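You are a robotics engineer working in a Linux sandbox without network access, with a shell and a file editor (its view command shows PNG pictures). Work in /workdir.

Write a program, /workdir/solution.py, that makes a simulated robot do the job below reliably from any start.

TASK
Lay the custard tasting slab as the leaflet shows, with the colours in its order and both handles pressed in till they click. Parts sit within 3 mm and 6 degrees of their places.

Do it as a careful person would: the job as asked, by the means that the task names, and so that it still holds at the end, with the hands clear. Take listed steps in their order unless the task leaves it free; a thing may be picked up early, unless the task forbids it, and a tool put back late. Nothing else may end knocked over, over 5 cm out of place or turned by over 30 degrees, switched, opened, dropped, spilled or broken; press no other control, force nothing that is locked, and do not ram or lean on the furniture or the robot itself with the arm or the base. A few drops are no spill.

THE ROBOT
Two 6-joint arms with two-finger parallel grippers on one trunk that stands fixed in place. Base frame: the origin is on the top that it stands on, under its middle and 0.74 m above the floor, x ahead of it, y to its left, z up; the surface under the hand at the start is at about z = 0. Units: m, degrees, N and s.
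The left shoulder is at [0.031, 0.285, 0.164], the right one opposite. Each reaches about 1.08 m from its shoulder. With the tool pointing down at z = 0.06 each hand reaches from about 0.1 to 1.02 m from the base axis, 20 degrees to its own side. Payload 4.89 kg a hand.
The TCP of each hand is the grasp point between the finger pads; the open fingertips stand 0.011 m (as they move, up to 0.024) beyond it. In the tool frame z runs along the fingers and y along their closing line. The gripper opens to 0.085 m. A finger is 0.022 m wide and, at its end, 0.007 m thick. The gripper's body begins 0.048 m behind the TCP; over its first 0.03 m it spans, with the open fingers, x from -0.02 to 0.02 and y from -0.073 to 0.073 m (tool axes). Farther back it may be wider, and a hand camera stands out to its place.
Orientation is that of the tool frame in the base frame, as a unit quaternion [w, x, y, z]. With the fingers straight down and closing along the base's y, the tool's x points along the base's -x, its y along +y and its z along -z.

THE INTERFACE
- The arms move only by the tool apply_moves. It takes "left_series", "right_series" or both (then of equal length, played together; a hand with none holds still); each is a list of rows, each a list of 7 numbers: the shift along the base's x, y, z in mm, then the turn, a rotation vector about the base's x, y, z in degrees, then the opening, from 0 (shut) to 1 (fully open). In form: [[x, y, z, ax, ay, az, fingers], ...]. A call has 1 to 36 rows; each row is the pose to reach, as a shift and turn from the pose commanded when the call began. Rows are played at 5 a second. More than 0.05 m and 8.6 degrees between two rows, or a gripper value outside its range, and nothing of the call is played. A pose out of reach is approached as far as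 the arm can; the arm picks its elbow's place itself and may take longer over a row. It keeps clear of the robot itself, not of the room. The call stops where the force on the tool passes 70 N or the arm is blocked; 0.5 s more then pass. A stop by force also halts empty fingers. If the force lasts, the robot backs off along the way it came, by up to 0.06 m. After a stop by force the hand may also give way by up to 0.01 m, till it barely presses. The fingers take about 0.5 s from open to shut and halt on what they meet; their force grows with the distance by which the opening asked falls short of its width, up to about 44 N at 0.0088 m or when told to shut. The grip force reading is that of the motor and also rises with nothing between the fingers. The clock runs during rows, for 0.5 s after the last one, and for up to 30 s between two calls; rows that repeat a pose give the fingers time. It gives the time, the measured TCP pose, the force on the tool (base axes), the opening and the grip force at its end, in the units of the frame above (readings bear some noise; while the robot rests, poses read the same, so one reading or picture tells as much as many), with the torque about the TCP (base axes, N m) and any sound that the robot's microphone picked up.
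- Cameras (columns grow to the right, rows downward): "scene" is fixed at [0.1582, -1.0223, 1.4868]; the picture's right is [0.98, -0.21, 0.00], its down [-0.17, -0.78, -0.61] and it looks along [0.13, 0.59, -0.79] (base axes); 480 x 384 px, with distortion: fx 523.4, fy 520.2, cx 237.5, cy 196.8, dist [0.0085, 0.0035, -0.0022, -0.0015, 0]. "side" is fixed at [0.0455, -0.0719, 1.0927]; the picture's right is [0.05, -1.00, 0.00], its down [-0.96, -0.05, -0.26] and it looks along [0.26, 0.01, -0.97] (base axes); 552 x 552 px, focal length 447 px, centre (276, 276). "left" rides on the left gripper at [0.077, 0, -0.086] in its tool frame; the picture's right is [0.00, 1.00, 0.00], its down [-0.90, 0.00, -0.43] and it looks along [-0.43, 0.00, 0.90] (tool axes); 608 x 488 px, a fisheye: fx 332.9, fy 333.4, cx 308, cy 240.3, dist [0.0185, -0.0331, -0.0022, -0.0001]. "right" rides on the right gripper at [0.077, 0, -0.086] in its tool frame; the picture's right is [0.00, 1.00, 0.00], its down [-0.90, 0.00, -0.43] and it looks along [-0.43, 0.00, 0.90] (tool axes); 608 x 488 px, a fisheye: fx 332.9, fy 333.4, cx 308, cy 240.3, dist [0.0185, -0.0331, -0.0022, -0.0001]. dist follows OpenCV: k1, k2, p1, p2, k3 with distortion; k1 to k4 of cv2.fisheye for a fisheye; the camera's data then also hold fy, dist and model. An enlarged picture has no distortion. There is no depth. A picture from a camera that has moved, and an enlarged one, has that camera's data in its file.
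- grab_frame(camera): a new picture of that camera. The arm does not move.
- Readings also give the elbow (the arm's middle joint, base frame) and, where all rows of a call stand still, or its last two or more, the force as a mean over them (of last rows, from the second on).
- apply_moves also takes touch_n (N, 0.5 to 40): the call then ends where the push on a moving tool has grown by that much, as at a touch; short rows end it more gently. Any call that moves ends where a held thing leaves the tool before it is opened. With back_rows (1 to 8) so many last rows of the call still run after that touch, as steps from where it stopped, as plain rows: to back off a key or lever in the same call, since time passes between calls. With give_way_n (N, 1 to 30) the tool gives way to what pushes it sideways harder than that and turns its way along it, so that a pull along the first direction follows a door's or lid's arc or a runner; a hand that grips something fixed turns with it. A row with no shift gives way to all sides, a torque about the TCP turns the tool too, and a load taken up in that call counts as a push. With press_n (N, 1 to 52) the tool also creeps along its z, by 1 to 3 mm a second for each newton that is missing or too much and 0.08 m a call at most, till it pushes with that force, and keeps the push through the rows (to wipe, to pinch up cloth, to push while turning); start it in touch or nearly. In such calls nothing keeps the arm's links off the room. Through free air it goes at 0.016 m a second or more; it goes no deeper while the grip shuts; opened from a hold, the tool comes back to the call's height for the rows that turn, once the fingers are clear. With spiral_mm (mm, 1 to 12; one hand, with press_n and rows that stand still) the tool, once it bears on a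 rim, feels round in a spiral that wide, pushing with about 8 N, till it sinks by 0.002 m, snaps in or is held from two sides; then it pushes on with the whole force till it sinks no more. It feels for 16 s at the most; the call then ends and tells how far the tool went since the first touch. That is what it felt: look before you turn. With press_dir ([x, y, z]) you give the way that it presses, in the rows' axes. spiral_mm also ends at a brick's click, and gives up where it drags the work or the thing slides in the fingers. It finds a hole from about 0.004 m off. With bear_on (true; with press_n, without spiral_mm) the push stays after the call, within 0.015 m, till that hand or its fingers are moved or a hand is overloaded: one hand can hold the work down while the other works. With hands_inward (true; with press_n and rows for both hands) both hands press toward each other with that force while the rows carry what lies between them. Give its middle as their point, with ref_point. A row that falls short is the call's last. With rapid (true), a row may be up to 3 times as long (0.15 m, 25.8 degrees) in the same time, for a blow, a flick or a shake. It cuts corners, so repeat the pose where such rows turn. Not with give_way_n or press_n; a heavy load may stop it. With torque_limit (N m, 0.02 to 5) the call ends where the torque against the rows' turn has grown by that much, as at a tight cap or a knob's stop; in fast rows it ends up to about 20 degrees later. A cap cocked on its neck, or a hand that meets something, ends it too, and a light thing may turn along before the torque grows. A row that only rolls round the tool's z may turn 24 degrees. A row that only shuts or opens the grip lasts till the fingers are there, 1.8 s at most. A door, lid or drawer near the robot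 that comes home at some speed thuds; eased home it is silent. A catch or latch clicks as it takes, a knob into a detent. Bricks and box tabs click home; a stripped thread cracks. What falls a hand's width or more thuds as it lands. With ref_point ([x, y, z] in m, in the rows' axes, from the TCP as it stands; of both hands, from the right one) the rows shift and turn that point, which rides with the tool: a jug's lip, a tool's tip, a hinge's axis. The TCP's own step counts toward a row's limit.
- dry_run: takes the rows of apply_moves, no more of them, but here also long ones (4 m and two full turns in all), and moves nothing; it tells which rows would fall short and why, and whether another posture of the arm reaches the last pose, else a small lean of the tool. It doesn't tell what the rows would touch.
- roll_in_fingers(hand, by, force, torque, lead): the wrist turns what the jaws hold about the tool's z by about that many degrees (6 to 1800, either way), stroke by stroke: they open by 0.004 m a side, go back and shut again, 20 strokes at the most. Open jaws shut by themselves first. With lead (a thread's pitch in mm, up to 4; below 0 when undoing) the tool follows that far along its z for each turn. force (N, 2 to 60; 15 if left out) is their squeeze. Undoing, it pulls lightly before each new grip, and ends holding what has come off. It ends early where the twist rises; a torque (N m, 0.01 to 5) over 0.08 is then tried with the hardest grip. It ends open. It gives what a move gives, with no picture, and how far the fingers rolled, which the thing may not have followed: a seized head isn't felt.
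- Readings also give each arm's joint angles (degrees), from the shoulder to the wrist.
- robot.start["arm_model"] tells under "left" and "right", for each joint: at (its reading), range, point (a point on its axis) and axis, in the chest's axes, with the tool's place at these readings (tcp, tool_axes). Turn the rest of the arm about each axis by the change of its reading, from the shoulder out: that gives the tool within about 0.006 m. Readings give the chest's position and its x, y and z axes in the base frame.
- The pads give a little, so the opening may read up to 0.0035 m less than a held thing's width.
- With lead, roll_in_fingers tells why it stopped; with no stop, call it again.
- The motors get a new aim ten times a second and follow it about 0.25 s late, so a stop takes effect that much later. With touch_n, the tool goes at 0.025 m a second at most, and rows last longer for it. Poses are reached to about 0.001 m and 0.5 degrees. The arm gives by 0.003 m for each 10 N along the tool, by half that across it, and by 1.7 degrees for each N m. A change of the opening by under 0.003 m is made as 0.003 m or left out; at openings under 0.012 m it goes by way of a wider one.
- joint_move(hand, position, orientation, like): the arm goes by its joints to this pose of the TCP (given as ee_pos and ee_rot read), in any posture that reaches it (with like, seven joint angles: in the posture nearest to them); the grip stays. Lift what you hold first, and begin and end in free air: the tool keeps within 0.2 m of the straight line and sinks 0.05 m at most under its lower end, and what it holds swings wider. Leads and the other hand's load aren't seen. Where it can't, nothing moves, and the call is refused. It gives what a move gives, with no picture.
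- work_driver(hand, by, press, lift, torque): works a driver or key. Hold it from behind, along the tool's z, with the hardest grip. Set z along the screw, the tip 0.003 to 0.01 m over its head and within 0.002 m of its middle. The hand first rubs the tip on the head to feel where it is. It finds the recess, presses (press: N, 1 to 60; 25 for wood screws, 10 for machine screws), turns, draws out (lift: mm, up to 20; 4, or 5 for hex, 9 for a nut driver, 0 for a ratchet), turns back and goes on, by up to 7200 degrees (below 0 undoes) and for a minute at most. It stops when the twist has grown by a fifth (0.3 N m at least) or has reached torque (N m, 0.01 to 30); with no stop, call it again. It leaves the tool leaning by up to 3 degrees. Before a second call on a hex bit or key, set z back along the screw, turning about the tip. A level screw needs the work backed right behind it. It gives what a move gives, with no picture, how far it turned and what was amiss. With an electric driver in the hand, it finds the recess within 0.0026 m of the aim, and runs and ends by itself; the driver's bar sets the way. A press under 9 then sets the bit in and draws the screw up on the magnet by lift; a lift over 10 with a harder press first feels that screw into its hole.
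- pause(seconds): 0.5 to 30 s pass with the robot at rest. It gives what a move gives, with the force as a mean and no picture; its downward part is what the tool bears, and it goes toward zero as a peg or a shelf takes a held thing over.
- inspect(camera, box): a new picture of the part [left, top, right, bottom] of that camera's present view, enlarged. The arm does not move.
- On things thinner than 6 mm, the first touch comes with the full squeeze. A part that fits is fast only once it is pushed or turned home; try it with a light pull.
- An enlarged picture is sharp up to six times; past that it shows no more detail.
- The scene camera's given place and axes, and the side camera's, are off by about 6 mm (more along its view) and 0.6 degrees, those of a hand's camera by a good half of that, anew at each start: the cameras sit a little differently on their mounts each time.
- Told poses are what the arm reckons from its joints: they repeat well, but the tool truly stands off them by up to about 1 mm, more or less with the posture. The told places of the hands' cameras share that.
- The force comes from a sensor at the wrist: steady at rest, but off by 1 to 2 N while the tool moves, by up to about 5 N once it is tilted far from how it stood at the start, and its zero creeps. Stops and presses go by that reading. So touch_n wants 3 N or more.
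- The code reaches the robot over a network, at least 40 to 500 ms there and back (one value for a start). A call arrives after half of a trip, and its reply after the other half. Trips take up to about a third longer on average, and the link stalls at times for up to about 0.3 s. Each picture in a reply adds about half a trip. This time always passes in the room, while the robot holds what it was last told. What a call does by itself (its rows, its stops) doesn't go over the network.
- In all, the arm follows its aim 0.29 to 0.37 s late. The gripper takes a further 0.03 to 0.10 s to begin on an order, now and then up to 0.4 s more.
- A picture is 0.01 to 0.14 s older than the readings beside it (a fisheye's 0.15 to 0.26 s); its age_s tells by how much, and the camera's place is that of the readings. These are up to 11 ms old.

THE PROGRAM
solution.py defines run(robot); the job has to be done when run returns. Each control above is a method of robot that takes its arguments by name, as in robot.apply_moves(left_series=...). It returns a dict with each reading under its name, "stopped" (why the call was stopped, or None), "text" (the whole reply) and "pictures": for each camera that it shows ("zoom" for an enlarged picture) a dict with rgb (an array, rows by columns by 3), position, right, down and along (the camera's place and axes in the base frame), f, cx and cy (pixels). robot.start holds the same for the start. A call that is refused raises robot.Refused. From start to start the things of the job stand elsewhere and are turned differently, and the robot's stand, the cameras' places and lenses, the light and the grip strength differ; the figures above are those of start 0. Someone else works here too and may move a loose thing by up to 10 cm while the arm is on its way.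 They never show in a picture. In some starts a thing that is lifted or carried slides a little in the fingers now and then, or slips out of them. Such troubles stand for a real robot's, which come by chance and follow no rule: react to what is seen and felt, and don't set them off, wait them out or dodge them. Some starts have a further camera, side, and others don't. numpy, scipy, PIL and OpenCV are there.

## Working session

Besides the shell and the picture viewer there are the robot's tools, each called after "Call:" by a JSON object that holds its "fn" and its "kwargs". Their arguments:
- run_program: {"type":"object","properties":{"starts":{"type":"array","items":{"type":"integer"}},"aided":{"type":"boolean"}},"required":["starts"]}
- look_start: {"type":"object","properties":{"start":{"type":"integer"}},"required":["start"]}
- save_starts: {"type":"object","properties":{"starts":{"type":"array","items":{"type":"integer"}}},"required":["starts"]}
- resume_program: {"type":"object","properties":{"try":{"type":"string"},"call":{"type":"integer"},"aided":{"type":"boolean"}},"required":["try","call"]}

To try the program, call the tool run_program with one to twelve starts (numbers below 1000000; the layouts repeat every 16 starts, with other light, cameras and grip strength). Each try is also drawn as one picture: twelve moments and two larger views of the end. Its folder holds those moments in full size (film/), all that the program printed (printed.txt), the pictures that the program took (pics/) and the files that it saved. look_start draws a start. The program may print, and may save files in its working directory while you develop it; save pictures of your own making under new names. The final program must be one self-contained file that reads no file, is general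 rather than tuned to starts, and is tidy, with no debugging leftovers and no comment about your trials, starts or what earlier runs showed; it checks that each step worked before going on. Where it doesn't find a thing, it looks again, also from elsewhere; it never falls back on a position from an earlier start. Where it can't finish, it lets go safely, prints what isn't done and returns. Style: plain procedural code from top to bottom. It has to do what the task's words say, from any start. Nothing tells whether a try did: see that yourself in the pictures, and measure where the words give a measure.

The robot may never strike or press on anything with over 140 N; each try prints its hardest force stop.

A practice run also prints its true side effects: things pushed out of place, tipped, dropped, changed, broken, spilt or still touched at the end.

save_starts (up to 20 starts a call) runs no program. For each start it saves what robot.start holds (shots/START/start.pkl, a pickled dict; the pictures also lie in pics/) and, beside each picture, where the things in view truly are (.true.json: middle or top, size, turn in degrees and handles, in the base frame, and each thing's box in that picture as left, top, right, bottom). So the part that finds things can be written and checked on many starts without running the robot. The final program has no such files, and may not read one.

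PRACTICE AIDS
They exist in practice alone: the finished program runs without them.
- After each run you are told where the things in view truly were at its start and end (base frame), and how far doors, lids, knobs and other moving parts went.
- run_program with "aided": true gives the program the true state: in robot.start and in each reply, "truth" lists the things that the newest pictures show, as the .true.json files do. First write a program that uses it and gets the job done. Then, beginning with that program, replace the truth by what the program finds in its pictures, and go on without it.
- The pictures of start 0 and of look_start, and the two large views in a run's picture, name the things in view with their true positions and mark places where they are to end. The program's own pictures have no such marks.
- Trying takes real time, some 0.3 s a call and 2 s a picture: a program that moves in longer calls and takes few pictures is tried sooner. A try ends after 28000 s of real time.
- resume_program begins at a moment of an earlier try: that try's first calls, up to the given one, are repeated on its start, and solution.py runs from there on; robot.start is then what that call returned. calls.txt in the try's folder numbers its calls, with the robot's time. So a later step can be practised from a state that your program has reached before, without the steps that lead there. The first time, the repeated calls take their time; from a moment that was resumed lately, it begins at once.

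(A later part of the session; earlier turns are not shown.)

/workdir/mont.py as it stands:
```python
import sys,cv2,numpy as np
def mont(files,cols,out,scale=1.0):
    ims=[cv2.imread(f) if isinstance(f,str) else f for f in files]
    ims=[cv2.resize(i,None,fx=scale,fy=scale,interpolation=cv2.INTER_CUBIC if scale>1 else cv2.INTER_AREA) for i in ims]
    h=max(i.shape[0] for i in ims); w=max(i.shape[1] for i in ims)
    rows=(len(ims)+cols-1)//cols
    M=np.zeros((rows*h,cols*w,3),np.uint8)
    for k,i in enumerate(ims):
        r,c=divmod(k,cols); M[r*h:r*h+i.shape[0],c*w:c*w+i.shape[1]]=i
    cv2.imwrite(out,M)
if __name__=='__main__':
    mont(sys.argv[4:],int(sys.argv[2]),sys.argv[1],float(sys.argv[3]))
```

Call:
{"fn": "run_program", "kwargs": {"starts": [1,2,3,4,5,6,7,8], "aided": true}}

```text
start 1: the program ran to its end; ended at 23 s after 17 calls; force stops 0; side effects: none; picture: runs/005_start1/film.png
truly, at the start (base frame, m): marble slab middle [0.361, 0.062, 0.011], turned -89.0 degrees; yellow custard pot middle [0.253, 0.384, 0.027], turned -90.0 degrees; yellow flavour tag middle [0.293, -0.17, 0.027], turned -90.0 degrees; brown custard pot middle [0.34, 0.384, 0.027], turned -90.0 degrees; brown flavour tag middle [0.233, -0.17, 0.027], turned -90.0 degrees; pink custard pot middle [0.253, 0.472, 0.027], turned -90.0 degrees; pink flavour tag middle [0.293, -0.235, 0.027], turned -90.0 degrees; green custard pot middle [0.34, 0.472, 0.027], turned -90.0 degrees; green flavour tag middle [0.233, -0.235, 0.027], turned -90.0 degrees; glass lid middle [0.416, 0.472, 0.024], turned -90.0 degrees; glass lid middle [0.496, 0.472, 0.024], turned -90.0 degrees; glass lid middle [0.416, 0.384, 0.024], turned -90.0 degrees; glass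 lid middle [0.534, 0.338, 0.023], turned -101.0 degrees; tasting spoon middle [0.453, -0.18, 0.024], turned -90.0 degrees; tasting spoon middle [0.453, -0.233, 0.024], turned -90.0 degrees; tasting spoon middle [0.453, -0.286, 0.024], turned -90.0 degrees
truly, at the end (base frame, m): marble slab middle [0.361, 0.062, 0.011], turned -89.0 degrees; yellow custard pot middle [0.253, 0.384, 0.027], turned -90.0 degrees; yellow flavour tag middle [0.293, -0.17, 0.027], turned -90.0 degrees; brown custard pot middle [0.34, 0.384, 0.027], turned -90.0 degrees; brown flavour tag middle [0.233, -0.17, 0.027], turned -90.0 degrees; pink custard pot middle [0.253, 0.472, 0.027], turned -90.0 degrees; pink flavour tag middle [0.293, -0.235, 0.027], turned -90.0 degrees; green custard pot middle [0.34, 0.472, 0.027], turned -90.0 degrees; green flavour tag middle [0.233, -0.235, 0.027], turned -90.0 degrees; glass lid middle [0.416, 0.472, 0.024], turned -90.0 degrees; glass lid middle [0.496, 0.472, 0.024], turned -90.0 degrees; glass lid middle [0.416, 0.384, 0.024], turned -90.0 degrees; glass lid middle [0.534, 0.338, 0.023], turned -101.0 degrees; tasting spoon middle [0.453, -0.18, 0.024], turned -90.0 degrees; tasting spoon middle [0.453, -0.233, 0.024], turned -90.0 degrees; tasting spoon middle [0.453, -0.286, 0.024], turned -90.0 degrees

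start 2: the program ran to its end; ended at 22 s after 17 calls; force stops 0; side effects: none; picture: runs/005_start2/film.png
truly, at the start (base frame, m): marble slab middle [0.37, 0.055, 0.011], turned -90.0 degrees; yellow custard pot middle [0.253, 0.384, 0.027], turned -90.0 degrees; yellow flavour tag middle [0.293, -0.17, 0.027], turned -90.0 degrees; brown custard pot middle [0.362, 0.375, 0.027], turned -40.0 degrees; brown flavour tag middle [0.233, -0.17, 0.027], turned -90.0 degrees; pink custard pot middle [0.253, 0.472, 0.027], turned -90.0 degrees; pink flavour tag middle [0.293, -0.235, 0.027], turned -90.0 degrees; green custard pot middle [0.34, 0.472, 0.027], turned -90.0 degrees; green flavour tag middle [0.233, -0.235, 0.027], turned -90.0 degrees; glass lid middle [0.416, 0.472, 0.024], turned -90.0 degrees; glass lid middle [0.518, 0.5, 0.024], turned -22.0 degrees; glass lid middle [0.451, 0.303, 0.024], turned 16.0 degrees; glass lid middle [0.496, 0.384, 0.024], turned -90.0 degrees; tasting spoon middle [0.452, -0.18, 0.024], turned -90.0 degrees; tasting spoon middle [0.452, -0.233, 0.024], turned -90.0 degrees; tasting spoon middle [0.452, -0.286, 0.024], turned -90.0 degrees
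truly, at the end (base frame, m): marble slab middle [0.37, 0.055, 0.011], turned -90.0 degrees; yellow custard pot middle [0.253, 0.384, 0.027], turned -90.0 degrees; yellow flavour tag middle [0.293, -0.17, 0.027], turned -90.0 degrees; brown custard pot middle [0.362, 0.375, 0.027], turned -40.0 degrees; brown flavour tag middle [0.233, -0.17, 0.027], turned -90.0 degrees; pink custard pot middle [0.253, 0.472, 0.027], turned -90.0 degrees; pink flavour tag middle [0.293, -0.235, 0.027], turned -90.0 degrees; green custard pot middle [0.34, 0.472, 0.027], turned -90.0 degrees; green flavour tag middle [0.233, -0.235, 0.027], turned -90.0 degrees; glass lid middle [0.416, 0.472, 0.024], turned -90.0 degrees; glass lid middle [0.518, 0.5, 0.024], turned -22.0 degrees; glass lid middle [0.451, 0.303, 0.024], turned 16.0 degrees; glass lid middle [0.496, 0.384, 0.024], turned -90.0 degrees; tasting spoon middle [0.452, -0.18, 0.024], turned -90.0 degrees; tasting spoon middle [0.452, -0.233, 0.024], turned -90.0 degrees; tasting spoon middle [0.452, -0.286, 0.024], turned -90.0 degrees

start 3: the program ran to its end; ended at 17 s after 17 calls; force stops 0; side effects: none; picture: runs/005_start3/film.png
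truly, at the start (base frame, m): marble slab middle [0.403, 0.058, 0.011], turned -90.0 degrees; yellow custard pot middle [0.253, 0.384, 0.027], turned -90.0 degrees; yellow flavour tag middle [0.293, -0.17, 0.027], turned -90.0 degrees; brown custard pot middle [0.392, 0.384, 0.027], turned 33.0 degrees; brown flavour tag middle [0.233, -0.17, 0.027], turned -90.0 degrees; pink custard pot middle [0.253, 0.472, 0.027], turned -90.0 degrees; pink flavour tag middle [0.293, -0.235, 0.027], turned -90.0 degrees; green custard pot middle [0.34, 0.472, 0.027], turned -90.0 degrees; green flavour tag middle [0.233, -0.235, 0.027], turned -90.0 degrees; glass lid middle [0.416, 0.472, 0.024], turned -90.0 degrees; glass lid middle [0.507, 0.505, 0.024], turned 162.0 degrees; glass lid middle [0.382, 0.298, 0.024], turned 1.0 degrees; glass lid middle [0.496, 0.384, 0.024], turned -90.0 degrees; tasting spoon middle [0.452, -0.18, 0.024], turned -90.0 degrees; tasting spoon middle [0.452, -0.233, 0.024], turned -90.0 degrees; tasting spoon middle [0.452, -0.286, 0.024], turned -90.0 degrees
truly, at the end (base frame, m): marble slab middle [0.403, 0.058, 0.011], turned -90.0 degrees; yellow custard pot middle [0.253, 0.384, 0.027], turned -90.0 degrees; yellow flavour tag middle [0.293, -0.17, 0.027], turned -90.0 degrees; brown custard pot middle [0.392, 0.384, 0.027], turned 33.0 degrees; brown flavour tag middle [0.233, -0.17, 0.027], turned -90.0 degrees; pink custard pot middle [0.253, 0.472, 0.027], turned -90.0 degrees; pink flavour tag middle [0.293, -0.235, 0.027], turned -90.0 degrees; green custard pot middle [0.34, 0.472, 0.027], turned -90.0 degrees; green flavour tag middle [0.233, -0.235, 0.027], turned -90.0 degrees; glass lid middle [0.416, 0.472, 0.024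], turned -90.0 degrees; glass lid middle [0.507, 0.505, 0.024], turned 162.0 degrees; glass lid middle [0.382, 0.298, 0.024], turned 1.0 degrees; glass lid middle [0.496, 0.384, 0.024], turned -90.0 degrees; tasting spoon middle [0.452, -0.18, 0.024], turned -90.0 degrees; tasting spoon middle [0.452, -0.233, 0.024], turned -90.0 degrees; tasting spoon middle [0.452, -0.286, 0.024], turned -90.0 degrees

start 4: the program ran to its end; ended at 17 s after 17 calls; force stops 0; side effects: none; picture: runs/005_start4/film.png
truly, at the start (base frame, m): marble slab middle [0.325, 0.076, 0.011], turned -95.0 degrees; yellow custard pot middle [0.22, 0.369, 0.027], turned 2.0 degrees; yellow flavour tag middle [0.239, -0.199, 0.027], turned -88.0 degrees; brown custard pot middle [0.29, 0.384, 0.027], turned -90.0 degrees; brown flavour tag middle [0.179, -0.201, 0.027], turned -88.0 degrees; pink custard pot middle [0.203, 0.472, 0.027], turned -90.0 degrees; pink flavour tag middle [0.241, -0.264, 0.027], turned -89.0 degrees; green custard pot middle [0.29, 0.472, 0.027], turned -90.0 degrees; green flavour tag middle [0.182, -0.266, 0.027], turned -88.0 degrees; glass lid middle [0.366, 0.472, 0.024], turned -90.0 degrees; glass lid middle [0.465, 0.482, 0.024], turned 75.0 degrees; glass lid middle [0.366, 0.384, 0.024], turned -90.0 degrees; glass lid middle [0.488, 0.391, 0.022], turned -44.0 degrees; tasting spoon middle [0.399, -0.203, 0.024], turned -88.0 degrees; tasting spoon middle [0.401, -0.256, 0.024], turned -88.0 degrees; tasting spoon middle [0.403, -0.309, 0.024], turned -88.0 degrees
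truly, at the end (base frame, m): marble slab middle [0.325, 0.076, 0.011], turned -95.0 degrees; yellow custard pot middle [0.22, 0.369, 0.027], turned 2.0 degrees; yellow flavour tag middle [0.239, -0.199, 0.027], turned -88.0 degrees; brown custard pot middle [0.29, 0.384, 0.027], turned -90.0 degrees; brown flavour tag middle [0.179, -0.201, 0.027], turned -88.0 degrees; pink custard pot middle [0.203, 0.472, 0.027], turned -90.0 degrees; pink flavour tag middle [0.241, -0.264, 0.027], turned -89.0 degrees; green custard pot middle [0.29, 0.472, 0.027], turned -90.0 degrees; green flavour tag middle [0.182, -0.266, 0.027], turned -88.0 degrees; glass lid middle [0.366, 0.472, 0.024], turned -90.0 degrees; glass lid middle [0.465, 0.482, 0.024], turned 75.0 degrees; glass lid middle [0.366, 0.384, 0.024], turned -90.0 degrees; glass lid middle [0.488, 0.391, 0.022], turned -44.0 degrees; tasting spoon middle [0.399, -0.203, 0.024], turned -88.0 degrees; tasting spoon middle [0.401, -0.256, 0.024], turned -88.0 degrees; tasting spoon middle [0.403, -0.309, 0.024], turned -88.0 degrees

start 5: the program ran to its end; ended at 17 s after 17 calls; force stops 0; side effects: none; picture: runs/005_start5/film.png
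truly, at the start (base frame, m): marble slab middle [0.387, 0.058, 0.011], turned -89.0 degrees; yellow custard pot middle [0.253, 0.384, 0.027], turned -90.0 degrees; yellow flavour tag middle [0.279, -0.174, 0.027], turned -91.0 degrees; brown custard pot middle [0.34, 0.384, 0.027], turned -90.0 degrees; brown flavour tag middle [0.219, -0.173, 0.027], turned -91.0 degrees; pink custard pot middle [0.253, 0.472, 0.027], turned -90.0 degrees; pink flavour tag middle [0.277, -0.239, 0.027], turned -91.0 degrees; green custard pot middle [0.34, 0.472, 0.027], turned -90.0 degrees; green flavour tag middle [0.217, -0.238, 0.027], turned -91.0 degrees; glass lid middle [0.416, 0.472, 0.024], turned -90.0 degrees; glass lid middle [0.496, 0.472, 0.024], turned -90.0 degrees; glass lid middle [0.452, 0.293, 0.024], turned -172.0 degrees; glass lid middle [0.496, 0.384, 0.024], turned -90.0 degrees; tasting spoon middle [0.438, -0.188, 0.024], turned -91.0 degrees; tasting spoon middle [0.437, -0.241, 0.024], turned -91.0 degrees; tasting spoon middle [0.436, -0.294, 0.024], turned -91.0 degrees
truly, at the end (base frame, m): marble slab middle [0.387, 0.058, 0.011], turned -89.0 degrees; yellow custard pot middle [0.253, 0.384, 0.027], turned -90.0 degrees; yellow flavour tag middle [0.279, -0.174, 0.027], turned -91.0 degrees; brown custard pot middle [0.34, 0.384, 0.027], turned -90.0 degrees; brown flavour tag middle [0.219, -0.173, 0.027], turned -91.0 degrees; pink custard pot middle [0.253, 0.472, 0.027], turned -90.0 degrees; pink flavour tag middle [0.277, -0.239, 0.027], turned -91.0 degrees; green custard pot middle [0.34, 0.472, 0.027], turned -90.0 degrees; green flavour tag middle [0.217, -0.238, 0.027], turned -91.0 degrees; glass lid middle [0.416, 0.472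, 0.024], turned -90.0 degrees; glass lid middle [0.496, 0.472, 0.024], turned -90.0 degrees; glass lid middle [0.452, 0.293, 0.024], turned -172.0 degrees; glass lid middle [0.496, 0.384, 0.024], turned -90.0 degrees; tasting spoon middle [0.438, -0.188, 0.024], turned -91.0 degrees; tasting spoon middle [0.437, -0.241, 0.024], turned -91.0 degrees; tasting spoon middle [0.436, -0.294, 0.024], turned -91.0 degrees

start 6: the program ran to its end; ended at 19 s after 17 calls; force stops 0; side effects: none; picture: runs/005_start6/film.png
truly, at the start (base frame, m): marble slab middle [0.403, 0.012, 0.011], turned -86.0 degrees; yellow custard pot middle [0.253, 0.334, 0.027], turned -90.0 degrees; yellow flavour tag middle [0.26, -0.283, 0.027], turned -77.0 degrees; brown custard pot middle [0.34, 0.334, 0.027], turned -90.0 degrees; brown flavour tag middle [0.202, -0.297, 0.027], turned -77.0 degrees; pink custard pot middle [0.253, 0.422, 0.027], turned -90.0 degrees; pink flavour tag middle [0.275, -0.347, 0.027], turned -77.0 degrees; green custard pot middle [0.34, 0.422, 0.027], turned -90.0 degrees; green flavour tag middle [0.216, -0.36, 0.027], turned -77.0 degrees; glass lid middle [0.416, 0.422, 0.024], turned -90.0 degrees; glass lid middle [0.541, 0.449, 0.021], turned -131.0 degrees; glass lid middle [0.416, 0.334, 0.024], turned -90.0 degrees; glass lid middle [0.519, 0.316, 0.024], turned -9.0 degrees; tasting spoon middle [0.418, -0.257, 0.024], turned -77.0 degrees; tasting spoon middle [0.43, -0.308, 0.024], turned -77.0 degrees; tasting spoon middle [0.442, -0.36, 0.024], turned -77.0 degrees
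truly, at the end (base frame, m): marble slab middle [0.403, 0.012, 0.011], turned -86.0 degrees; yellow custard pot middle [0.253, 0.334, 0.027], turned -90.0 degrees; yellow flavour tag middle [0.26, -0.283, 0.027], turned -77.0 degrees; brown custard pot middle [0.34, 0.334, 0.027], turned -90.0 degrees; brown flavour tag middle [0.202, -0.297, 0.027], turned -77.0 degrees; pink custard pot middle [0.253, 0.422, 0.027], turned -90.0 degrees; pink flavour tag middle [0.275, -0.347, 0.027], turned -77.0 degrees; green custard pot middle [0.34, 0.422, 0.027], turned -90.0 degrees; green flavour tag middle [0.216, -0.36, 0.027], turned -77.0 degrees; glass lid middle [0.416, 0.422, 0.024], turned -90.0 degrees; glass lid middle [0.541, 0.449, 0.021], turned -131.0 degrees; glass lid middle [0.416, 0.334, 0.024], turned -90.0 degrees; glass lid middle [0.519, 0.316, 0.024], turned -9.0 degrees; tasting spoon middle [0.418, -0.257, 0.024], turned -77.0 degrees; tasting spoon middle [0.43, -0.308, 0.024], turned -77.0 degrees; tasting spoon middle [0.442, -0.36, 0.024], turned -77.0 degrees

start 7: the program ran to its end; ended at 16 s after 17 calls; force stops 0; side effects: none; picture: runs/005_start7/film.png
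truly, at the start (base frame, m): marble slab middle [0.391, 0.068, 0.011], turned -93.0 degrees; yellow custard pot middle [0.253, 0.384, 0.027], turned -90.0 degrees; yellow flavour tag middle [0.293, -0.17, 0.027], turned -90.0 degrees; brown custard pot middle [0.34, 0.384, 0.027], turned -90.0 degrees; brown flavour tag middle [0.233, -0.17, 0.027], turned -90.0 degrees; pink custard pot middle [0.253, 0.472, 0.027], turned -90.0 degrees; pink flavour tag middle [0.293, -0.235, 0.027], turned -90.0 degrees; green custard pot middle [0.34, 0.472, 0.027], turned -90.0 degrees; green flavour tag middle [0.233, -0.235, 0.027], turned -90.0 degrees; glass lid middle [0.399, 0.303, 0.024], turned -69.0 degrees; glass lid middle [0.527, 0.525, 0.022], turned -141.0 degrees; glass lid middle [0.416, 0.384, 0.024], turned -90.0 degrees; glass lid middle [0.495, 0.307, 0.024], turned -91.0 degrees; tasting spoon middle [0.452, -0.18, 0.024], turned -90.0 degrees; tasting spoon middle [0.452, -0.233, 0.024], turned -90.0 degrees; tasting spoon middle [0.452, -0.286, 0.024], turned -90.0 degrees
truly, at the end (base frame, m): marble slab middle [0.391, 0.068, 0.011], turned -93.0 degrees; yellow custard pot middle [0.253, 0.384, 0.027], turned -90.0 degrees; yellow flavour tag middle [0.293, -0.17, 0.027], turned -90.0 degrees; brown custard pot middle [0.34, 0.384, 0.027], turned -90.0 degrees; brown flavour tag middle [0.233, -0.17, 0.027], turned -90.0 degrees; pink custard pot middle [0.253, 0.472, 0.027], turned -90.0 degrees; pink flavour tag middle [0.293, -0.235, 0.027], turned -90.0 degrees; green custard pot middle [0.34, 0.472, 0.027], turned -90.0 degrees; green flavour tag middle [0.233, -0.235, 0.027], turned -90.0 degrees; glass lid middle [0.399, 0.303, 0.024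], turned -69.0 degrees; glass lid middle [0.527, 0.525, 0.022], turned -141.0 degrees; glass lid middle [0.416, 0.384, 0.024], turned -90.0 degrees; glass lid middle [0.495, 0.307, 0.024], turned -91.0 degrees; tasting spoon middle [0.452, -0.18, 0.024], turned -90.0 degrees; tasting spoon middle [0.452, -0.233, 0.024], turned -90.0 degrees; tasting spoon middle [0.452, -0.286, 0.024], turned -90.0 degrees

start 8: the program ran to its end; ended at 20 s after 17 calls; force stops 0; side effects: none; picture: runs/005_start8/film.png
truly, at the start (base frame, m): marble slab middle [0.408, -0.038, 0.011], turned -83.0 degrees; yellow custard pot middle [0.253, 0.284, 0.027], turned -90.0 degrees; yellow flavour tag middle [0.293, -0.27, 0.027], turned -90.0 degrees; brown custard pot middle [0.34, 0.284, 0.027], turned -90.0 degrees; brown flavour tag middle [0.233, -0.27, 0.027], turned -90.0 degrees; pink custard pot middle [0.253, 0.372, 0.027], turned -90.0 degrees; pink flavour tag middle [0.293, -0.335, 0.027], turned -90.0 degrees; green custard pot middle [0.34, 0.372, 0.027], turned -90.0 degrees; green flavour tag middle [0.233, -0.335, 0.027], turned -90.0 degrees; glass lid middle [0.416, 0.372, 0.024], turned -90.0 degrees; glass lid middle [0.542, 0.372, 0.021], turned -93.0 degrees; glass lid middle [0.419, 0.299, 0.024], turned 8.0 degrees; glass lid middle [0.527, 0.257, 0.024], turned 10.0 degrees; tasting spoon middle [0.453, -0.28, 0.024], turned -90.0 degrees; tasting spoon middle [0.453, -0.333, 0.024], turned -90.0 degrees; tasting spoon middle [0.453, -0.386, 0.024], turned -90.0 degrees
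truly, at the end (base frame, m): marble slab middle [0.408, -0.038, 0.011], turned -83.0 degrees; yellow custard pot middle [0.253, 0.284, 0.027], turned -90.0 degrees; yellow flavour tag middle [0.293, -0.27, 0.027], turned -90.0 degrees; brown custard pot middle [0.34, 0.284, 0.027], turned -90.0 degrees; brown flavour tag middle [0.233, -0.27, 0.027], turned -90.0 degrees; pink custard pot middle [0.253, 0.372, 0.027], turned -90.0 degrees; pink flavour tag middle [0.293, -0.335, 0.027], turned -90.0 degrees; green custard pot middle [0.34, 0.372, 0.027], turned -90.0 degrees; green flavour tag middle [0.233, -0.335, 0.027], turned -90.0 degrees; glass lid middle [0.416, 0.372, 0.024], turned -90.0 degrees; glass lid middle [0.542, 0.372, 0.021], turned -93.0 degrees; glass lid middle [0.419, 0.299, 0.024], turned 8.0 degrees; glass lid middle [0.527, 0.257, 0.024], turned 10.0 degrees; tasting spoon middle [0.453, -0.28, 0.024], turned -90.0 degrees; tasting spoon middle [0.453, -0.333, 0.024], turned -90.0 degrees; tasting spoon middle [0.453, -0.386, 0.024], turned -90.0 degrees
```

```bash
ls /workdir/runs
```

```text
002_start0
003_start0
004_start0
005_start1
005_start2
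005_start3
005_start4
005_start5
005_start6
005_start7
005_start8
```

Call:
{"fn": "run_program", "kwargs": {"starts": [9,10,11,12,13,14,15,16], "aided": true}}

```text
start 9: the program ran to its end; ended at 17 s after 17 calls; force stops 0; side effects: none; picture: runs/006_start9/film.png
truly, at the start (base frame, m): marble slab middle [0.388, 0.062, 0.011], turned -96.0 degrees; yellow custard pot middle [0.272, 0.401, 0.027], turned -90.0 degrees; yellow flavour tag middle [0.279, -0.219, 0.027], turned -83.0 degrees; brown custard pot middle [0.366, 0.311, 0.027], turned 2.0 degrees; brown flavour tag middle [0.219, -0.226, 0.027], turned -83.0 degrees; pink custard pot middle [0.273, 0.489, 0.027], turned -90.0 degrees; pink flavour tag middle [0.287, -0.283, 0.027], turned -83.0 degrees; green custard pot middle [0.34, 0.451, 0.027], turned -2.0 degrees; green flavour tag middle [0.228, -0.291, 0.027], turned -83.0 degrees; glass lid middle [0.436, 0.487, 0.024], turned -90.0 degrees; glass lid middle [0.537, 0.503, 0.024], turned -104.0 degrees; glass lid middle [0.435, 0.399, 0.024], turned -90.0 degrees; glass lid middle [0.515, 0.399, 0.024], turned -90.0 degrees; tasting spoon middle [0.438, -0.208, 0.024], turned -83.0 degrees; tasting spoon middle [0.445, -0.261, 0.024], turned -83.0 degrees; tasting spoon middle [0.452, -0.313, 0.024], turned -83.0 degrees
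truly, at the end (base frame, m): marble slab middle [0.388, 0.062, 0.011], turned -96.0 degrees; yellow custard pot middle [0.272, 0.401, 0.027], turned -90.0 degrees; yellow flavour tag middle [0.279, -0.219, 0.027], turned -83.0 degrees; brown custard pot middle [0.366, 0.311, 0.027], turned 2.0 degrees; brown flavour tag middle [0.219, -0.226, 0.027], turned -83.0 degrees; pink custard pot middle [0.273, 0.489, 0.027], turned -90.0 degrees; pink flavour tag middle [0.287, -0.283, 0.027], turned -83.0 degrees; green custard pot middle [0.34, 0.451, 0.027], turned -2.0 degrees; green flavour tag middle [0.228, -0.291, 0.027], turned -83.0 degrees; glass lid middle [0.436, 0.487, 0.024], turned -90.0 degrees; glass lid middle [0.537, 0.503, 0.024], turned -104.0 degrees; glass lid middle [0.435, 0.399, 0.024], turned -90.0 degrees; glass lid middle [0.515, 0.399, 0.024], turned -90.0 degrees; tasting spoon middle [0.438, -0.208, 0.024], turned -83.0 degrees; tasting spoon middle [0.445, -0.261, 0.024], turned -83.0 degrees; tasting spoon middle [0.452, -0.313, 0.024], turned -83.0 degrees

start 10: the program ran to its end; ended at 17 s after 17 calls; force stops 0; side effects: none; picture: runs/006_start10/film.png
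truly, at the start (base frame, m): marble slab middle [0.363, -0.027, 0.011], turned -94.0 degrees; yellow custard pot middle [0.253, 0.284, 0.027], turned -90.0 degrees; yellow flavour tag middle [0.287, -0.286, 0.027], turned -91.0 degrees; brown custard pot middle [0.34, 0.284, 0.027], turned -90.0 degrees; brown flavour tag middle [0.227, -0.285, 0.027], turned -91.0 degrees; pink custard pot middle [0.253, 0.372, 0.027], turned -90.0 degrees; pink flavour tag middle [0.286, -0.351, 0.027], turned -91.0 degrees; green custard pot middle [0.34, 0.372, 0.027], turned -90.0 degrees; green flavour tag middle [0.226, -0.35, 0.027], turned -91.0 degrees; glass lid middle [0.476, 0.205, 0.024], turned -166.0 degrees; glass lid middle [0.522, 0.387, 0.024], turned 56.0 degrees; glass lid middle [0.454, 0.298, 0.024], turned 23.0 degrees; glass lid middle [0.432, 0.428, 0.021], turned -175.0 degrees; tasting spoon middle [0.446, -0.297, 0.024], turned -91.0 degrees; tasting spoon middle [0.446, -0.35, 0.024], turned -91.0 degrees; tasting spoon middle [0.445, -0.403, 0.024], turned -91.0 degrees
truly, at the end (base frame, m): marble slab middle [0.363, -0.027, 0.011], turned -94.0 degrees; yellow custard pot middle [0.253, 0.284, 0.027], turned -90.0 degrees; yellow flavour tag middle [0.287, -0.286, 0.027], turned -91.0 degrees; brown custard pot middle [0.34, 0.284, 0.027], turned -90.0 degrees; brown flavour tag middle [0.227, -0.285, 0.027], turned -91.0 degrees; pink custard pot middle [0.253, 0.372, 0.027], turned -90.0 degrees; pink flavour tag middle [0.286, -0.351, 0.027], turned -91.0 degrees; green custard pot middle [0.34, 0.372, 0.027], turned -90.0 degrees; green flavour tag middle [0.226, -0.35, 0.027], turned -91.0 degrees; glass lid middle [0.476, 0.205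, 0.024], turned -166.0 degrees; glass lid middle [0.522, 0.387, 0.024], turned 56.0 degrees; glass lid middle [0.454, 0.298, 0.024], turned 23.0 degrees; glass lid middle [0.432, 0.428, 0.021], turned -175.0 degrees; tasting spoon middle [0.446, -0.297, 0.024], turned -91.0 degrees; tasting spoon middle [0.446, -0.35, 0.024], turned -91.0 degrees; tasting spoon middle [0.445, -0.403, 0.024], turned -91.0 degrees

start 11: the program ran to its end; ended at 20 s after 17 calls; force stops 0; side effects: none; picture: runs/006_start11/film.png
truly, at the start (base frame, m): marble slab middle [0.42, 0.012, 0.011], turned -90.0 degrees; yellow custard pot middle [0.253, 0.334, 0.027], turned -90.0 degrees; yellow flavour tag middle [0.283, -0.229, 0.027], turned -88.0 degrees; brown custard pot middle [0.44, 0.322, 0.027], turned -2.0 degrees; brown flavour tag middle [0.223, -0.231, 0.027], turned -88.0 degrees; pink custard pot middle [0.253, 0.422, 0.027], turned -90.0 degrees; pink flavour tag middle [0.285, -0.294, 0.027], turned -88.0 degrees; green custard pot middle [0.325, 0.331, 0.027], turned -173.0 degrees; green flavour tag middle [0.225, -0.296, 0.027], turned -88.0 degrees; glass lid middle [0.416, 0.422, 0.024], turned -90.0 degrees; glass lid middle [0.527, 0.363, 0.024], turned 104.0 degrees; glass lid middle [0.394, 0.244, 0.024], turned 166.0 degrees; glass lid middle [0.537, 0.273, 0.022], turned -86.0 degrees; tasting spoon middle [0.442, -0.233, 0.024], turned -88.0 degrees; tasting spoon middle [0.444, -0.286, 0.024], turned -88.0 degrees; tasting spoon middle [0.446, -0.339, 0.024], turned -88.0 degrees
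truly, at the end (base frame, m): marble slab middle [0.42, 0.012, 0.011], turned -90.0 degrees; yellow custard pot middle [0.253, 0.334, 0.027], turned -90.0 degrees; yellow flavour tag middle [0.283, -0.229, 0.027], turned -88.0 degrees; brown custard pot middle [0.44, 0.322, 0.027], turned -2.0 degrees; brown flavour tag middle [0.223, -0.231, 0.027], turned -88.0 degrees; pink custard pot middle [0.253, 0.422, 0.027], turned -90.0 degrees; pink flavour tag middle [0.285, -0.294, 0.027], turned -88.0 degrees; green custard pot middle [0.325, 0.331, 0.027], turned -173.0 degrees; green flavour tag middle [0.225, -0.296, 0.027], turned -88.0 degrees; glass lid middle [0.416, 0.422, 0.024], turned -90.0 degrees; glass lid middle [0.527, 0.363, 0.024], turned 104.0 degrees; glass lid middle [0.394, 0.244, 0.024], turned 166.0 degrees; glass lid middle [0.537, 0.273, 0.022], turned -86.0 degrees; tasting spoon middle [0.442, -0.233, 0.024], turned -88.0 degrees; tasting spoon middle [0.444, -0.286, 0.024], turned -88.0 degrees; tasting spoon middle [0.446, -0.339, 0.024], turned -88.0 degrees

start 12: the program ran to its end; ended at 17 s after 17 calls; force stops 0; side effects: none; picture: runs/006_start12/film.png
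truly, at the start (base frame, m): marble slab middle [0.396, 0.066, 0.011], turned -89.0 degrees; yellow custard pot middle [0.253, 0.384, 0.027], turned -90.0 degrees; yellow flavour tag middle [0.293, -0.17, 0.027], turned -90.0 degrees; brown custard pot middle [0.391, 0.394, 0.027], turned 148.0 degrees; brown flavour tag middle [0.233, -0.17, 0.027], turned -90.0 degrees; pink custard pot middle [0.253, 0.472, 0.027], turned -90.0 degrees; pink flavour tag middle [0.293, -0.235, 0.027], turned -90.0 degrees; green custard pot middle [0.34, 0.472, 0.027], turned -90.0 degrees; green flavour tag middle [0.233, -0.235, 0.027], turned -90.0 degrees; glass lid middle [0.416, 0.472, 0.024], turned -90.0 degrees; glass lid middle [0.511, 0.473, 0.024], turned -3.0 degrees; glass lid middle [0.433, 0.303, 0.024], turned 3.0 degrees; glass lid middle [0.496, 0.384, 0.024], turned -90.0 degrees; tasting spoon middle [0.453, -0.18, 0.024], turned -90.0 degrees; tasting spoon middle [0.453, -0.233, 0.024], turned -90.0 degrees; tasting spoon middle [0.453, -0.286, 0.024], turned -90.0 degrees
truly, at the end (base frame, m): marble slab middle [0.396, 0.066, 0.011], turned -89.0 degrees; yellow custard pot middle [0.253, 0.384, 0.027], turned -90.0 degrees; yellow flavour tag middle [0.293, -0.17, 0.027], turned -90.0 degrees; brown custard pot middle [0.391, 0.394, 0.027], turned 148.0 degrees; brown flavour tag middle [0.233, -0.17, 0.027], turned -90.0 degrees; pink custard pot middle [0.253, 0.472, 0.027], turned -90.0 degrees; pink flavour tag middle [0.293, -0.235, 0.027], turned -90.0 degrees; green custard pot middle [0.34, 0.472, 0.027], turned -90.0 degrees; green flavour tag middle [0.233, -0.235, 0.027], turned -90.0 degrees; glass lid middle [0.416, 0.472, 0.024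], turned -90.0 degrees; glass lid middle [0.511, 0.473, 0.024], turned -3.0 degrees; glass lid middle [0.433, 0.303, 0.024], turned 3.0 degrees; glass lid middle [0.496, 0.384, 0.024], turned -90.0 degrees; tasting spoon middle [0.453, -0.18, 0.024], turned -90.0 degrees; tasting spoon middle [0.453, -0.233, 0.024], turned -90.0 degrees; tasting spoon middle [0.453, -0.286, 0.024], turned -90.0 degrees

start 13: the program ran to its end; ended at 24 s after 17 calls; force stops 0; side effects: none; picture: runs/006_start13/film.png
truly, at the start (base frame, m): marble slab middle [0.378, 0.02, 0.011], turned -90.0 degrees; yellow custard pot middle [0.253, 0.334, 0.027], turned -90.0 degrees; yellow flavour tag middle [0.274, -0.217, 0.027], turned -87.0 degrees; brown custard pot middle [0.34, 0.334, 0.027], turned -90.0 degrees; brown flavour tag middle [0.214, -0.219, 0.027], turned -87.0 degrees; pink custard pot middle [0.253, 0.422, 0.027], turned -90.0 degrees; pink flavour tag middle [0.277, -0.282, 0.027], turned -87.0 degrees; green custard pot middle [0.421, 0.258, 0.027], turned 72.0 degrees; green flavour tag middle [0.217, -0.284, 0.027], turned -87.0 degrees; glass lid middle [0.242, 0.18, 0.015], turned -6.0 degrees; glass lid middle [0.496, 0.398, 0.024], turned -22.0 degrees; glass lid middle [0.416, 0.334, 0.024], turned -90.0 degrees; glass lid middle [0.337, 0.447, 0.024], turned 49.0 degrees; tasting spoon middle [0.434, -0.219, 0.024], turned -87.0 degrees; tasting spoon middle [0.437, -0.272, 0.024], turned -87.0 degrees; tasting spoon middle [0.439, -0.325, 0.024], turned -87.0 degrees
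truly, at the end (base frame, m): marble slab middle [0.378, 0.02, 0.011], turned -90.0 degrees; yellow custard pot middle [0.253, 0.334, 0.027], turned -90.0 degrees; yellow flavour tag middle [0.274, -0.217, 0.027], turned -87.0 degrees; brown custard pot middle [0.34, 0.334, 0.027], turned -90.0 degrees; brown flavour tag middle [0.214, -0.219, 0.027], turned -87.0 degrees; pink custard pot middle [0.253, 0.422, 0.027], turned -90.0 degrees; pink flavour tag middle [0.277, -0.282, 0.027], turned -87.0 degrees; green custard pot middle [0.421, 0.258, 0.027], turned 72.0 degrees; green flavour tag middle [0.217, -0.284, 0.027], turned -87.0 degrees; glass lid middle [0.242, 0.18, 0.015], turned -6.0 degrees; glass lid middle [0.496, 0.398, 0.024], turned -22.0 degrees; glass lid middle [0.416, 0.334, 0.024], turned -90.0 degrees; glass lid middle [0.337, 0.447, 0.024], turned 49.0 degrees; tasting spoon middle [0.434, -0.219, 0.024], turned -87.0 degrees; tasting spoon middle [0.437, -0.272, 0.024], turned -87.0 degrees; tasting spoon middle [0.439, -0.325, 0.024], turned -87.0 degrees

start 14: the program ran to its end; ended at 24 s after 17 calls; force stops 0; side effects: none; picture: runs/006_start14/film.png
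truly, at the start (base frame, m): marble slab middle [0.392, 0.06, 0.011], turned 96.0 degrees; yellow custard pot middle [0.253, 0.384, 0.027], turned -90.0 degrees; yellow flavour tag middle [0.275, -0.217, 0.027], turned -84.0 degrees; brown custard pot middle [0.376, 0.32, 0.027], turned 74.0 degrees; brown flavour tag middle [0.215, -0.223, 0.027], turned -84.0 degrees; pink custard pot middle [0.253, 0.472, 0.027], turned -90.0 degrees; pink flavour tag middle [0.281, -0.282, 0.027], turned -84.0 degrees; green custard pot middle [0.34, 0.472, 0.027], turned -90.0 degrees; green flavour tag middle [0.222, -0.288, 0.027], turned -84.0 degrees; glass lid middle [0.416, 0.472, 0.024], turned -90.0 degrees; glass lid middle [0.496, 0.472, 0.024], turned -90.0 degrees; glass lid middle [0.463, 0.301, 0.024], turned -60.0 degrees; glass lid middle [0.496, 0.384, 0.024], turned -90.0 degrees; tasting spoon middle [0.435, -0.212, 0.024], turned -84.0 degrees; tasting spoon middle [0.44, -0.264, 0.024], turned -84.0 degrees; tasting spoon middle [0.445, -0.317, 0.024], turned -84.0 degrees
truly, at the end (base frame, m): marble slab middle [0.392, 0.06, 0.011], turned 96.0 degrees; yellow custard pot middle [0.253, 0.384, 0.027], turned -90.0 degrees; yellow flavour tag middle [0.275, -0.217, 0.027], turned -84.0 degrees; brown custard pot middle [0.376, 0.32, 0.027], turned 74.0 degrees; brown flavour tag middle [0.215, -0.223, 0.027], turned -84.0 degrees; pink custard pot middle [0.253, 0.472, 0.027], turned -90.0 degrees; pink flavour tag middle [0.281, -0.282, 0.027], turned -84.0 degrees; green custard pot middle [0.34, 0.472, 0.027], turned -90.0 degrees; green flavour tag middle [0.222, -0.288, 0.027], turned -84.0 degrees; glass lid middle [0.416, 0.472, 0.024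], turned -90.0 degrees; glass lid middle [0.496, 0.472, 0.024], turned -90.0 degrees; glass lid middle [0.463, 0.301, 0.024], turned -60.0 degrees; glass lid middle [0.496, 0.384, 0.024], turned -90.0 degrees; tasting spoon middle [0.435, -0.212, 0.024], turned -84.0 degrees; tasting spoon middle [0.44, -0.264, 0.024], turned -84.0 degrees; tasting spoon middle [0.445, -0.317, 0.024], turned -84.0 degrees

start 15: the program ran to its end; ended at 17 s after 17 calls; force stops 0; side effects: none; picture: runs/006_start15/film.png
truly, at the start (base frame, m): marble slab middle [0.334, 0.073, 0.011], turned -92.0 degrees; yellow custard pot middle [0.253, 0.384, 0.027], turned -90.0 degrees; yellow flavour tag middle [0.293, -0.17, 0.027], turned -90.0 degrees; brown custard pot middle [0.34, 0.384, 0.027], turned -90.0 degrees; brown flavour tag middle [0.233, -0.17, 0.027], turned -90.0 degrees; pink custard pot middle [0.253, 0.472, 0.027], turned -90.0 degrees; pink flavour tag middle [0.293, -0.235, 0.027], turned -90.0 degrees; green custard pot middle [0.325, 0.476, 0.027], turned 171.0 degrees; green flavour tag middle [0.233, -0.235, 0.027], turned -90.0 degrees; glass lid middle [0.416, 0.472, 0.024], turned -90.0 degrees; glass lid middle [0.523, 0.482, 0.024], turned -152.0 degrees; glass lid middle [0.416, 0.384, 0.024], turned -90.0 degrees; glass lid middle [0.49, 0.309, 0.024], turned -4.0 degrees; tasting spoon middle [0.452, -0.18, 0.024], turned -90.0 degrees; tasting spoon middle [0.452, -0.233, 0.024], turned -90.0 degrees; tasting spoon middle [0.452, -0.286, 0.024], turned -90.0 degrees
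truly, at the end (base frame, m): marble slab middle [0.334, 0.073, 0.011], turned -92.0 degrees; yellow custard pot middle [0.253, 0.384, 0.027], turned -90.0 degrees; yellow flavour tag middle [0.293, -0.17, 0.027], turned -90.0 degrees; brown custard pot middle [0.34, 0.384, 0.027], turned -90.0 degrees; brown flavour tag middle [0.233, -0.17, 0.027], turned -90.0 degrees; pink custard pot middle [0.253, 0.472, 0.027], turned -90.0 degrees; pink flavour tag middle [0.293, -0.235, 0.027], turned -90.0 degrees; green custard pot middle [0.325, 0.476, 0.027], turned 171.0 degrees; green flavour tag middle [0.233, -0.235, 0.027], turned -90.0 degrees; glass lid middle [0.416, 0.472, 0.024], turned -90.0 degrees; glass lid middle [0.523, 0.482, 0.024], turned -152.0 degrees; glass lid middle [0.416, 0.384, 0.024], turned -90.0 degrees; glass lid middle [0.49, 0.309, 0.024], turned -4.0 degrees; tasting spoon middle [0.452, -0.18, 0.024], turned -90.0 degrees; tasting spoon middle [0.452, -0.233, 0.024], turned -90.0 degrees; tasting spoon middle [0.452, -0.286, 0.024], turned -90.0 degrees

start 16: the program ran to its end; ended at 24 s after 17 calls; force stops 0; side effects: none; picture: runs/006_start16/film.png
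truly, at the start (base frame, m): marble slab middle [0.334, 0.055, 0.011], turned -91.0 degrees; yellow custard pot middle [0.253, 0.384, 0.027], turned -90.0 degrees; yellow flavour tag middle [0.289, -0.184, 0.027], turned -92.0 degrees; brown custard pot middle [0.38, 0.389, 0.027], turned -30.0 degrees; brown flavour tag middle [0.229, -0.181, 0.027], turned -92.0 degrees; pink custard pot middle [0.253, 0.472, 0.027], turned -90.0 degrees; pink flavour tag middle [0.286, -0.249, 0.027], turned -92.0 degrees; green custard pot middle [0.34, 0.472, 0.027], turned -90.0 degrees; green flavour tag middle [0.226, -0.246, 0.027], turned -92.0 degrees; glass lid middle [0.416, 0.472, 0.024], turned -90.0 degrees; glass lid middle [0.52, 0.464, 0.024], turned 21.0 degrees; glass lid middle [0.381, 0.296, 0.024], turned 97.0 degrees; glass lid middle [0.526, 0.368, 0.024], turned -172.0 degrees; tasting spoon middle [0.447, -0.201, 0.024], turned -92.0 degrees; tasting spoon middle [0.445, -0.254, 0.024], turned -92.0 degrees; tasting spoon middle [0.443, -0.307, 0.024], turned -92.0 degrees
truly, at the end (base frame, m): marble slab middle [0.334, 0.055, 0.011], turned -91.0 degrees; yellow custard pot middle [0.253, 0.384, 0.027], turned -90.0 degrees; yellow flavour tag middle [0.289, -0.184, 0.027], turned -92.0 degrees; brown custard pot middle [0.38, 0.389, 0.027], turned -30.0 degrees; brown flavour tag middle [0.229, -0.181, 0.027], turned -92.0 degrees; pink custard pot middle [0.253, 0.472, 0.027], turned -90.0 degrees; pink flavour tag middle [0.286, -0.249, 0.027], turned -92.0 degrees; green custard pot middle [0.34, 0.472, 0.027], turned -90.0 degrees; green flavour tag middle [0.226, -0.246, 0.027], turned -92.0 degrees; glass lid middle [0.416, 0.472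, 0.024], turned -90.0 degrees; glass lid middle [0.52, 0.464, 0.024], turned 21.0 degrees; glass lid middle [0.381, 0.296, 0.024], turned 97.0 degrees; glass lid middle [0.526, 0.368, 0.024], turned -172.0 degrees; tasting spoon middle [0.447, -0.201, 0.024], turned -92.0 degrees; tasting spoon middle [0.445, -0.254, 0.024], turned -92.0 degrees; tasting spoon middle [0.443, -0.307, 0.024], turned -92.0 degrees
```

```bash
cd /workdir; cat runs/00[56]*/printed.txt; python3 -c "
import cv2,glob
from mont import mont
D=[f'runs/005_start{i}' for i in range(1,9)]+[f'runs/006_start{i}' for i in range(9,17)]
F=[sorted(x for x in glob.glob(d+'/pics/*.png') if '/000_' not in x) for d in D]
print([len(f) for f in F],F[0])
mont([cv2.imread(f[3])[::-1,::-1] for f in F],4,'v/a.png',0.8)
mont([cv2.imread(f[6])[::-1,::-1] for f in F],4,'v/b.png',0.8)
mont([cv2.imread(f[9])[::-1,::-1] for f in F],4,'v/c.png',0.8)
"
```

```text
[10, 10, 10, 10, 10, 10, 10, 10, 10, 10, 10, 10, 10, 10, 10, 10] ['runs/005_start1/pics/002_right.png', 'runs/005_start1/pics/003_zoom.png', 'runs/005_start1/pics/006_right.png', 'runs/005_start1/pics/007_zoom.png', 'runs/005_start1/pics/011_left.png', 'runs/005_start1/pics/013_left.png', 'runs/005_start1/pics/014_zoom.png', 'runs/005_start1/pics/017_left.png', 'runs/005_start1/pics/019_left.png', 'runs/005_start1/pics/020_zoom.png']
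```

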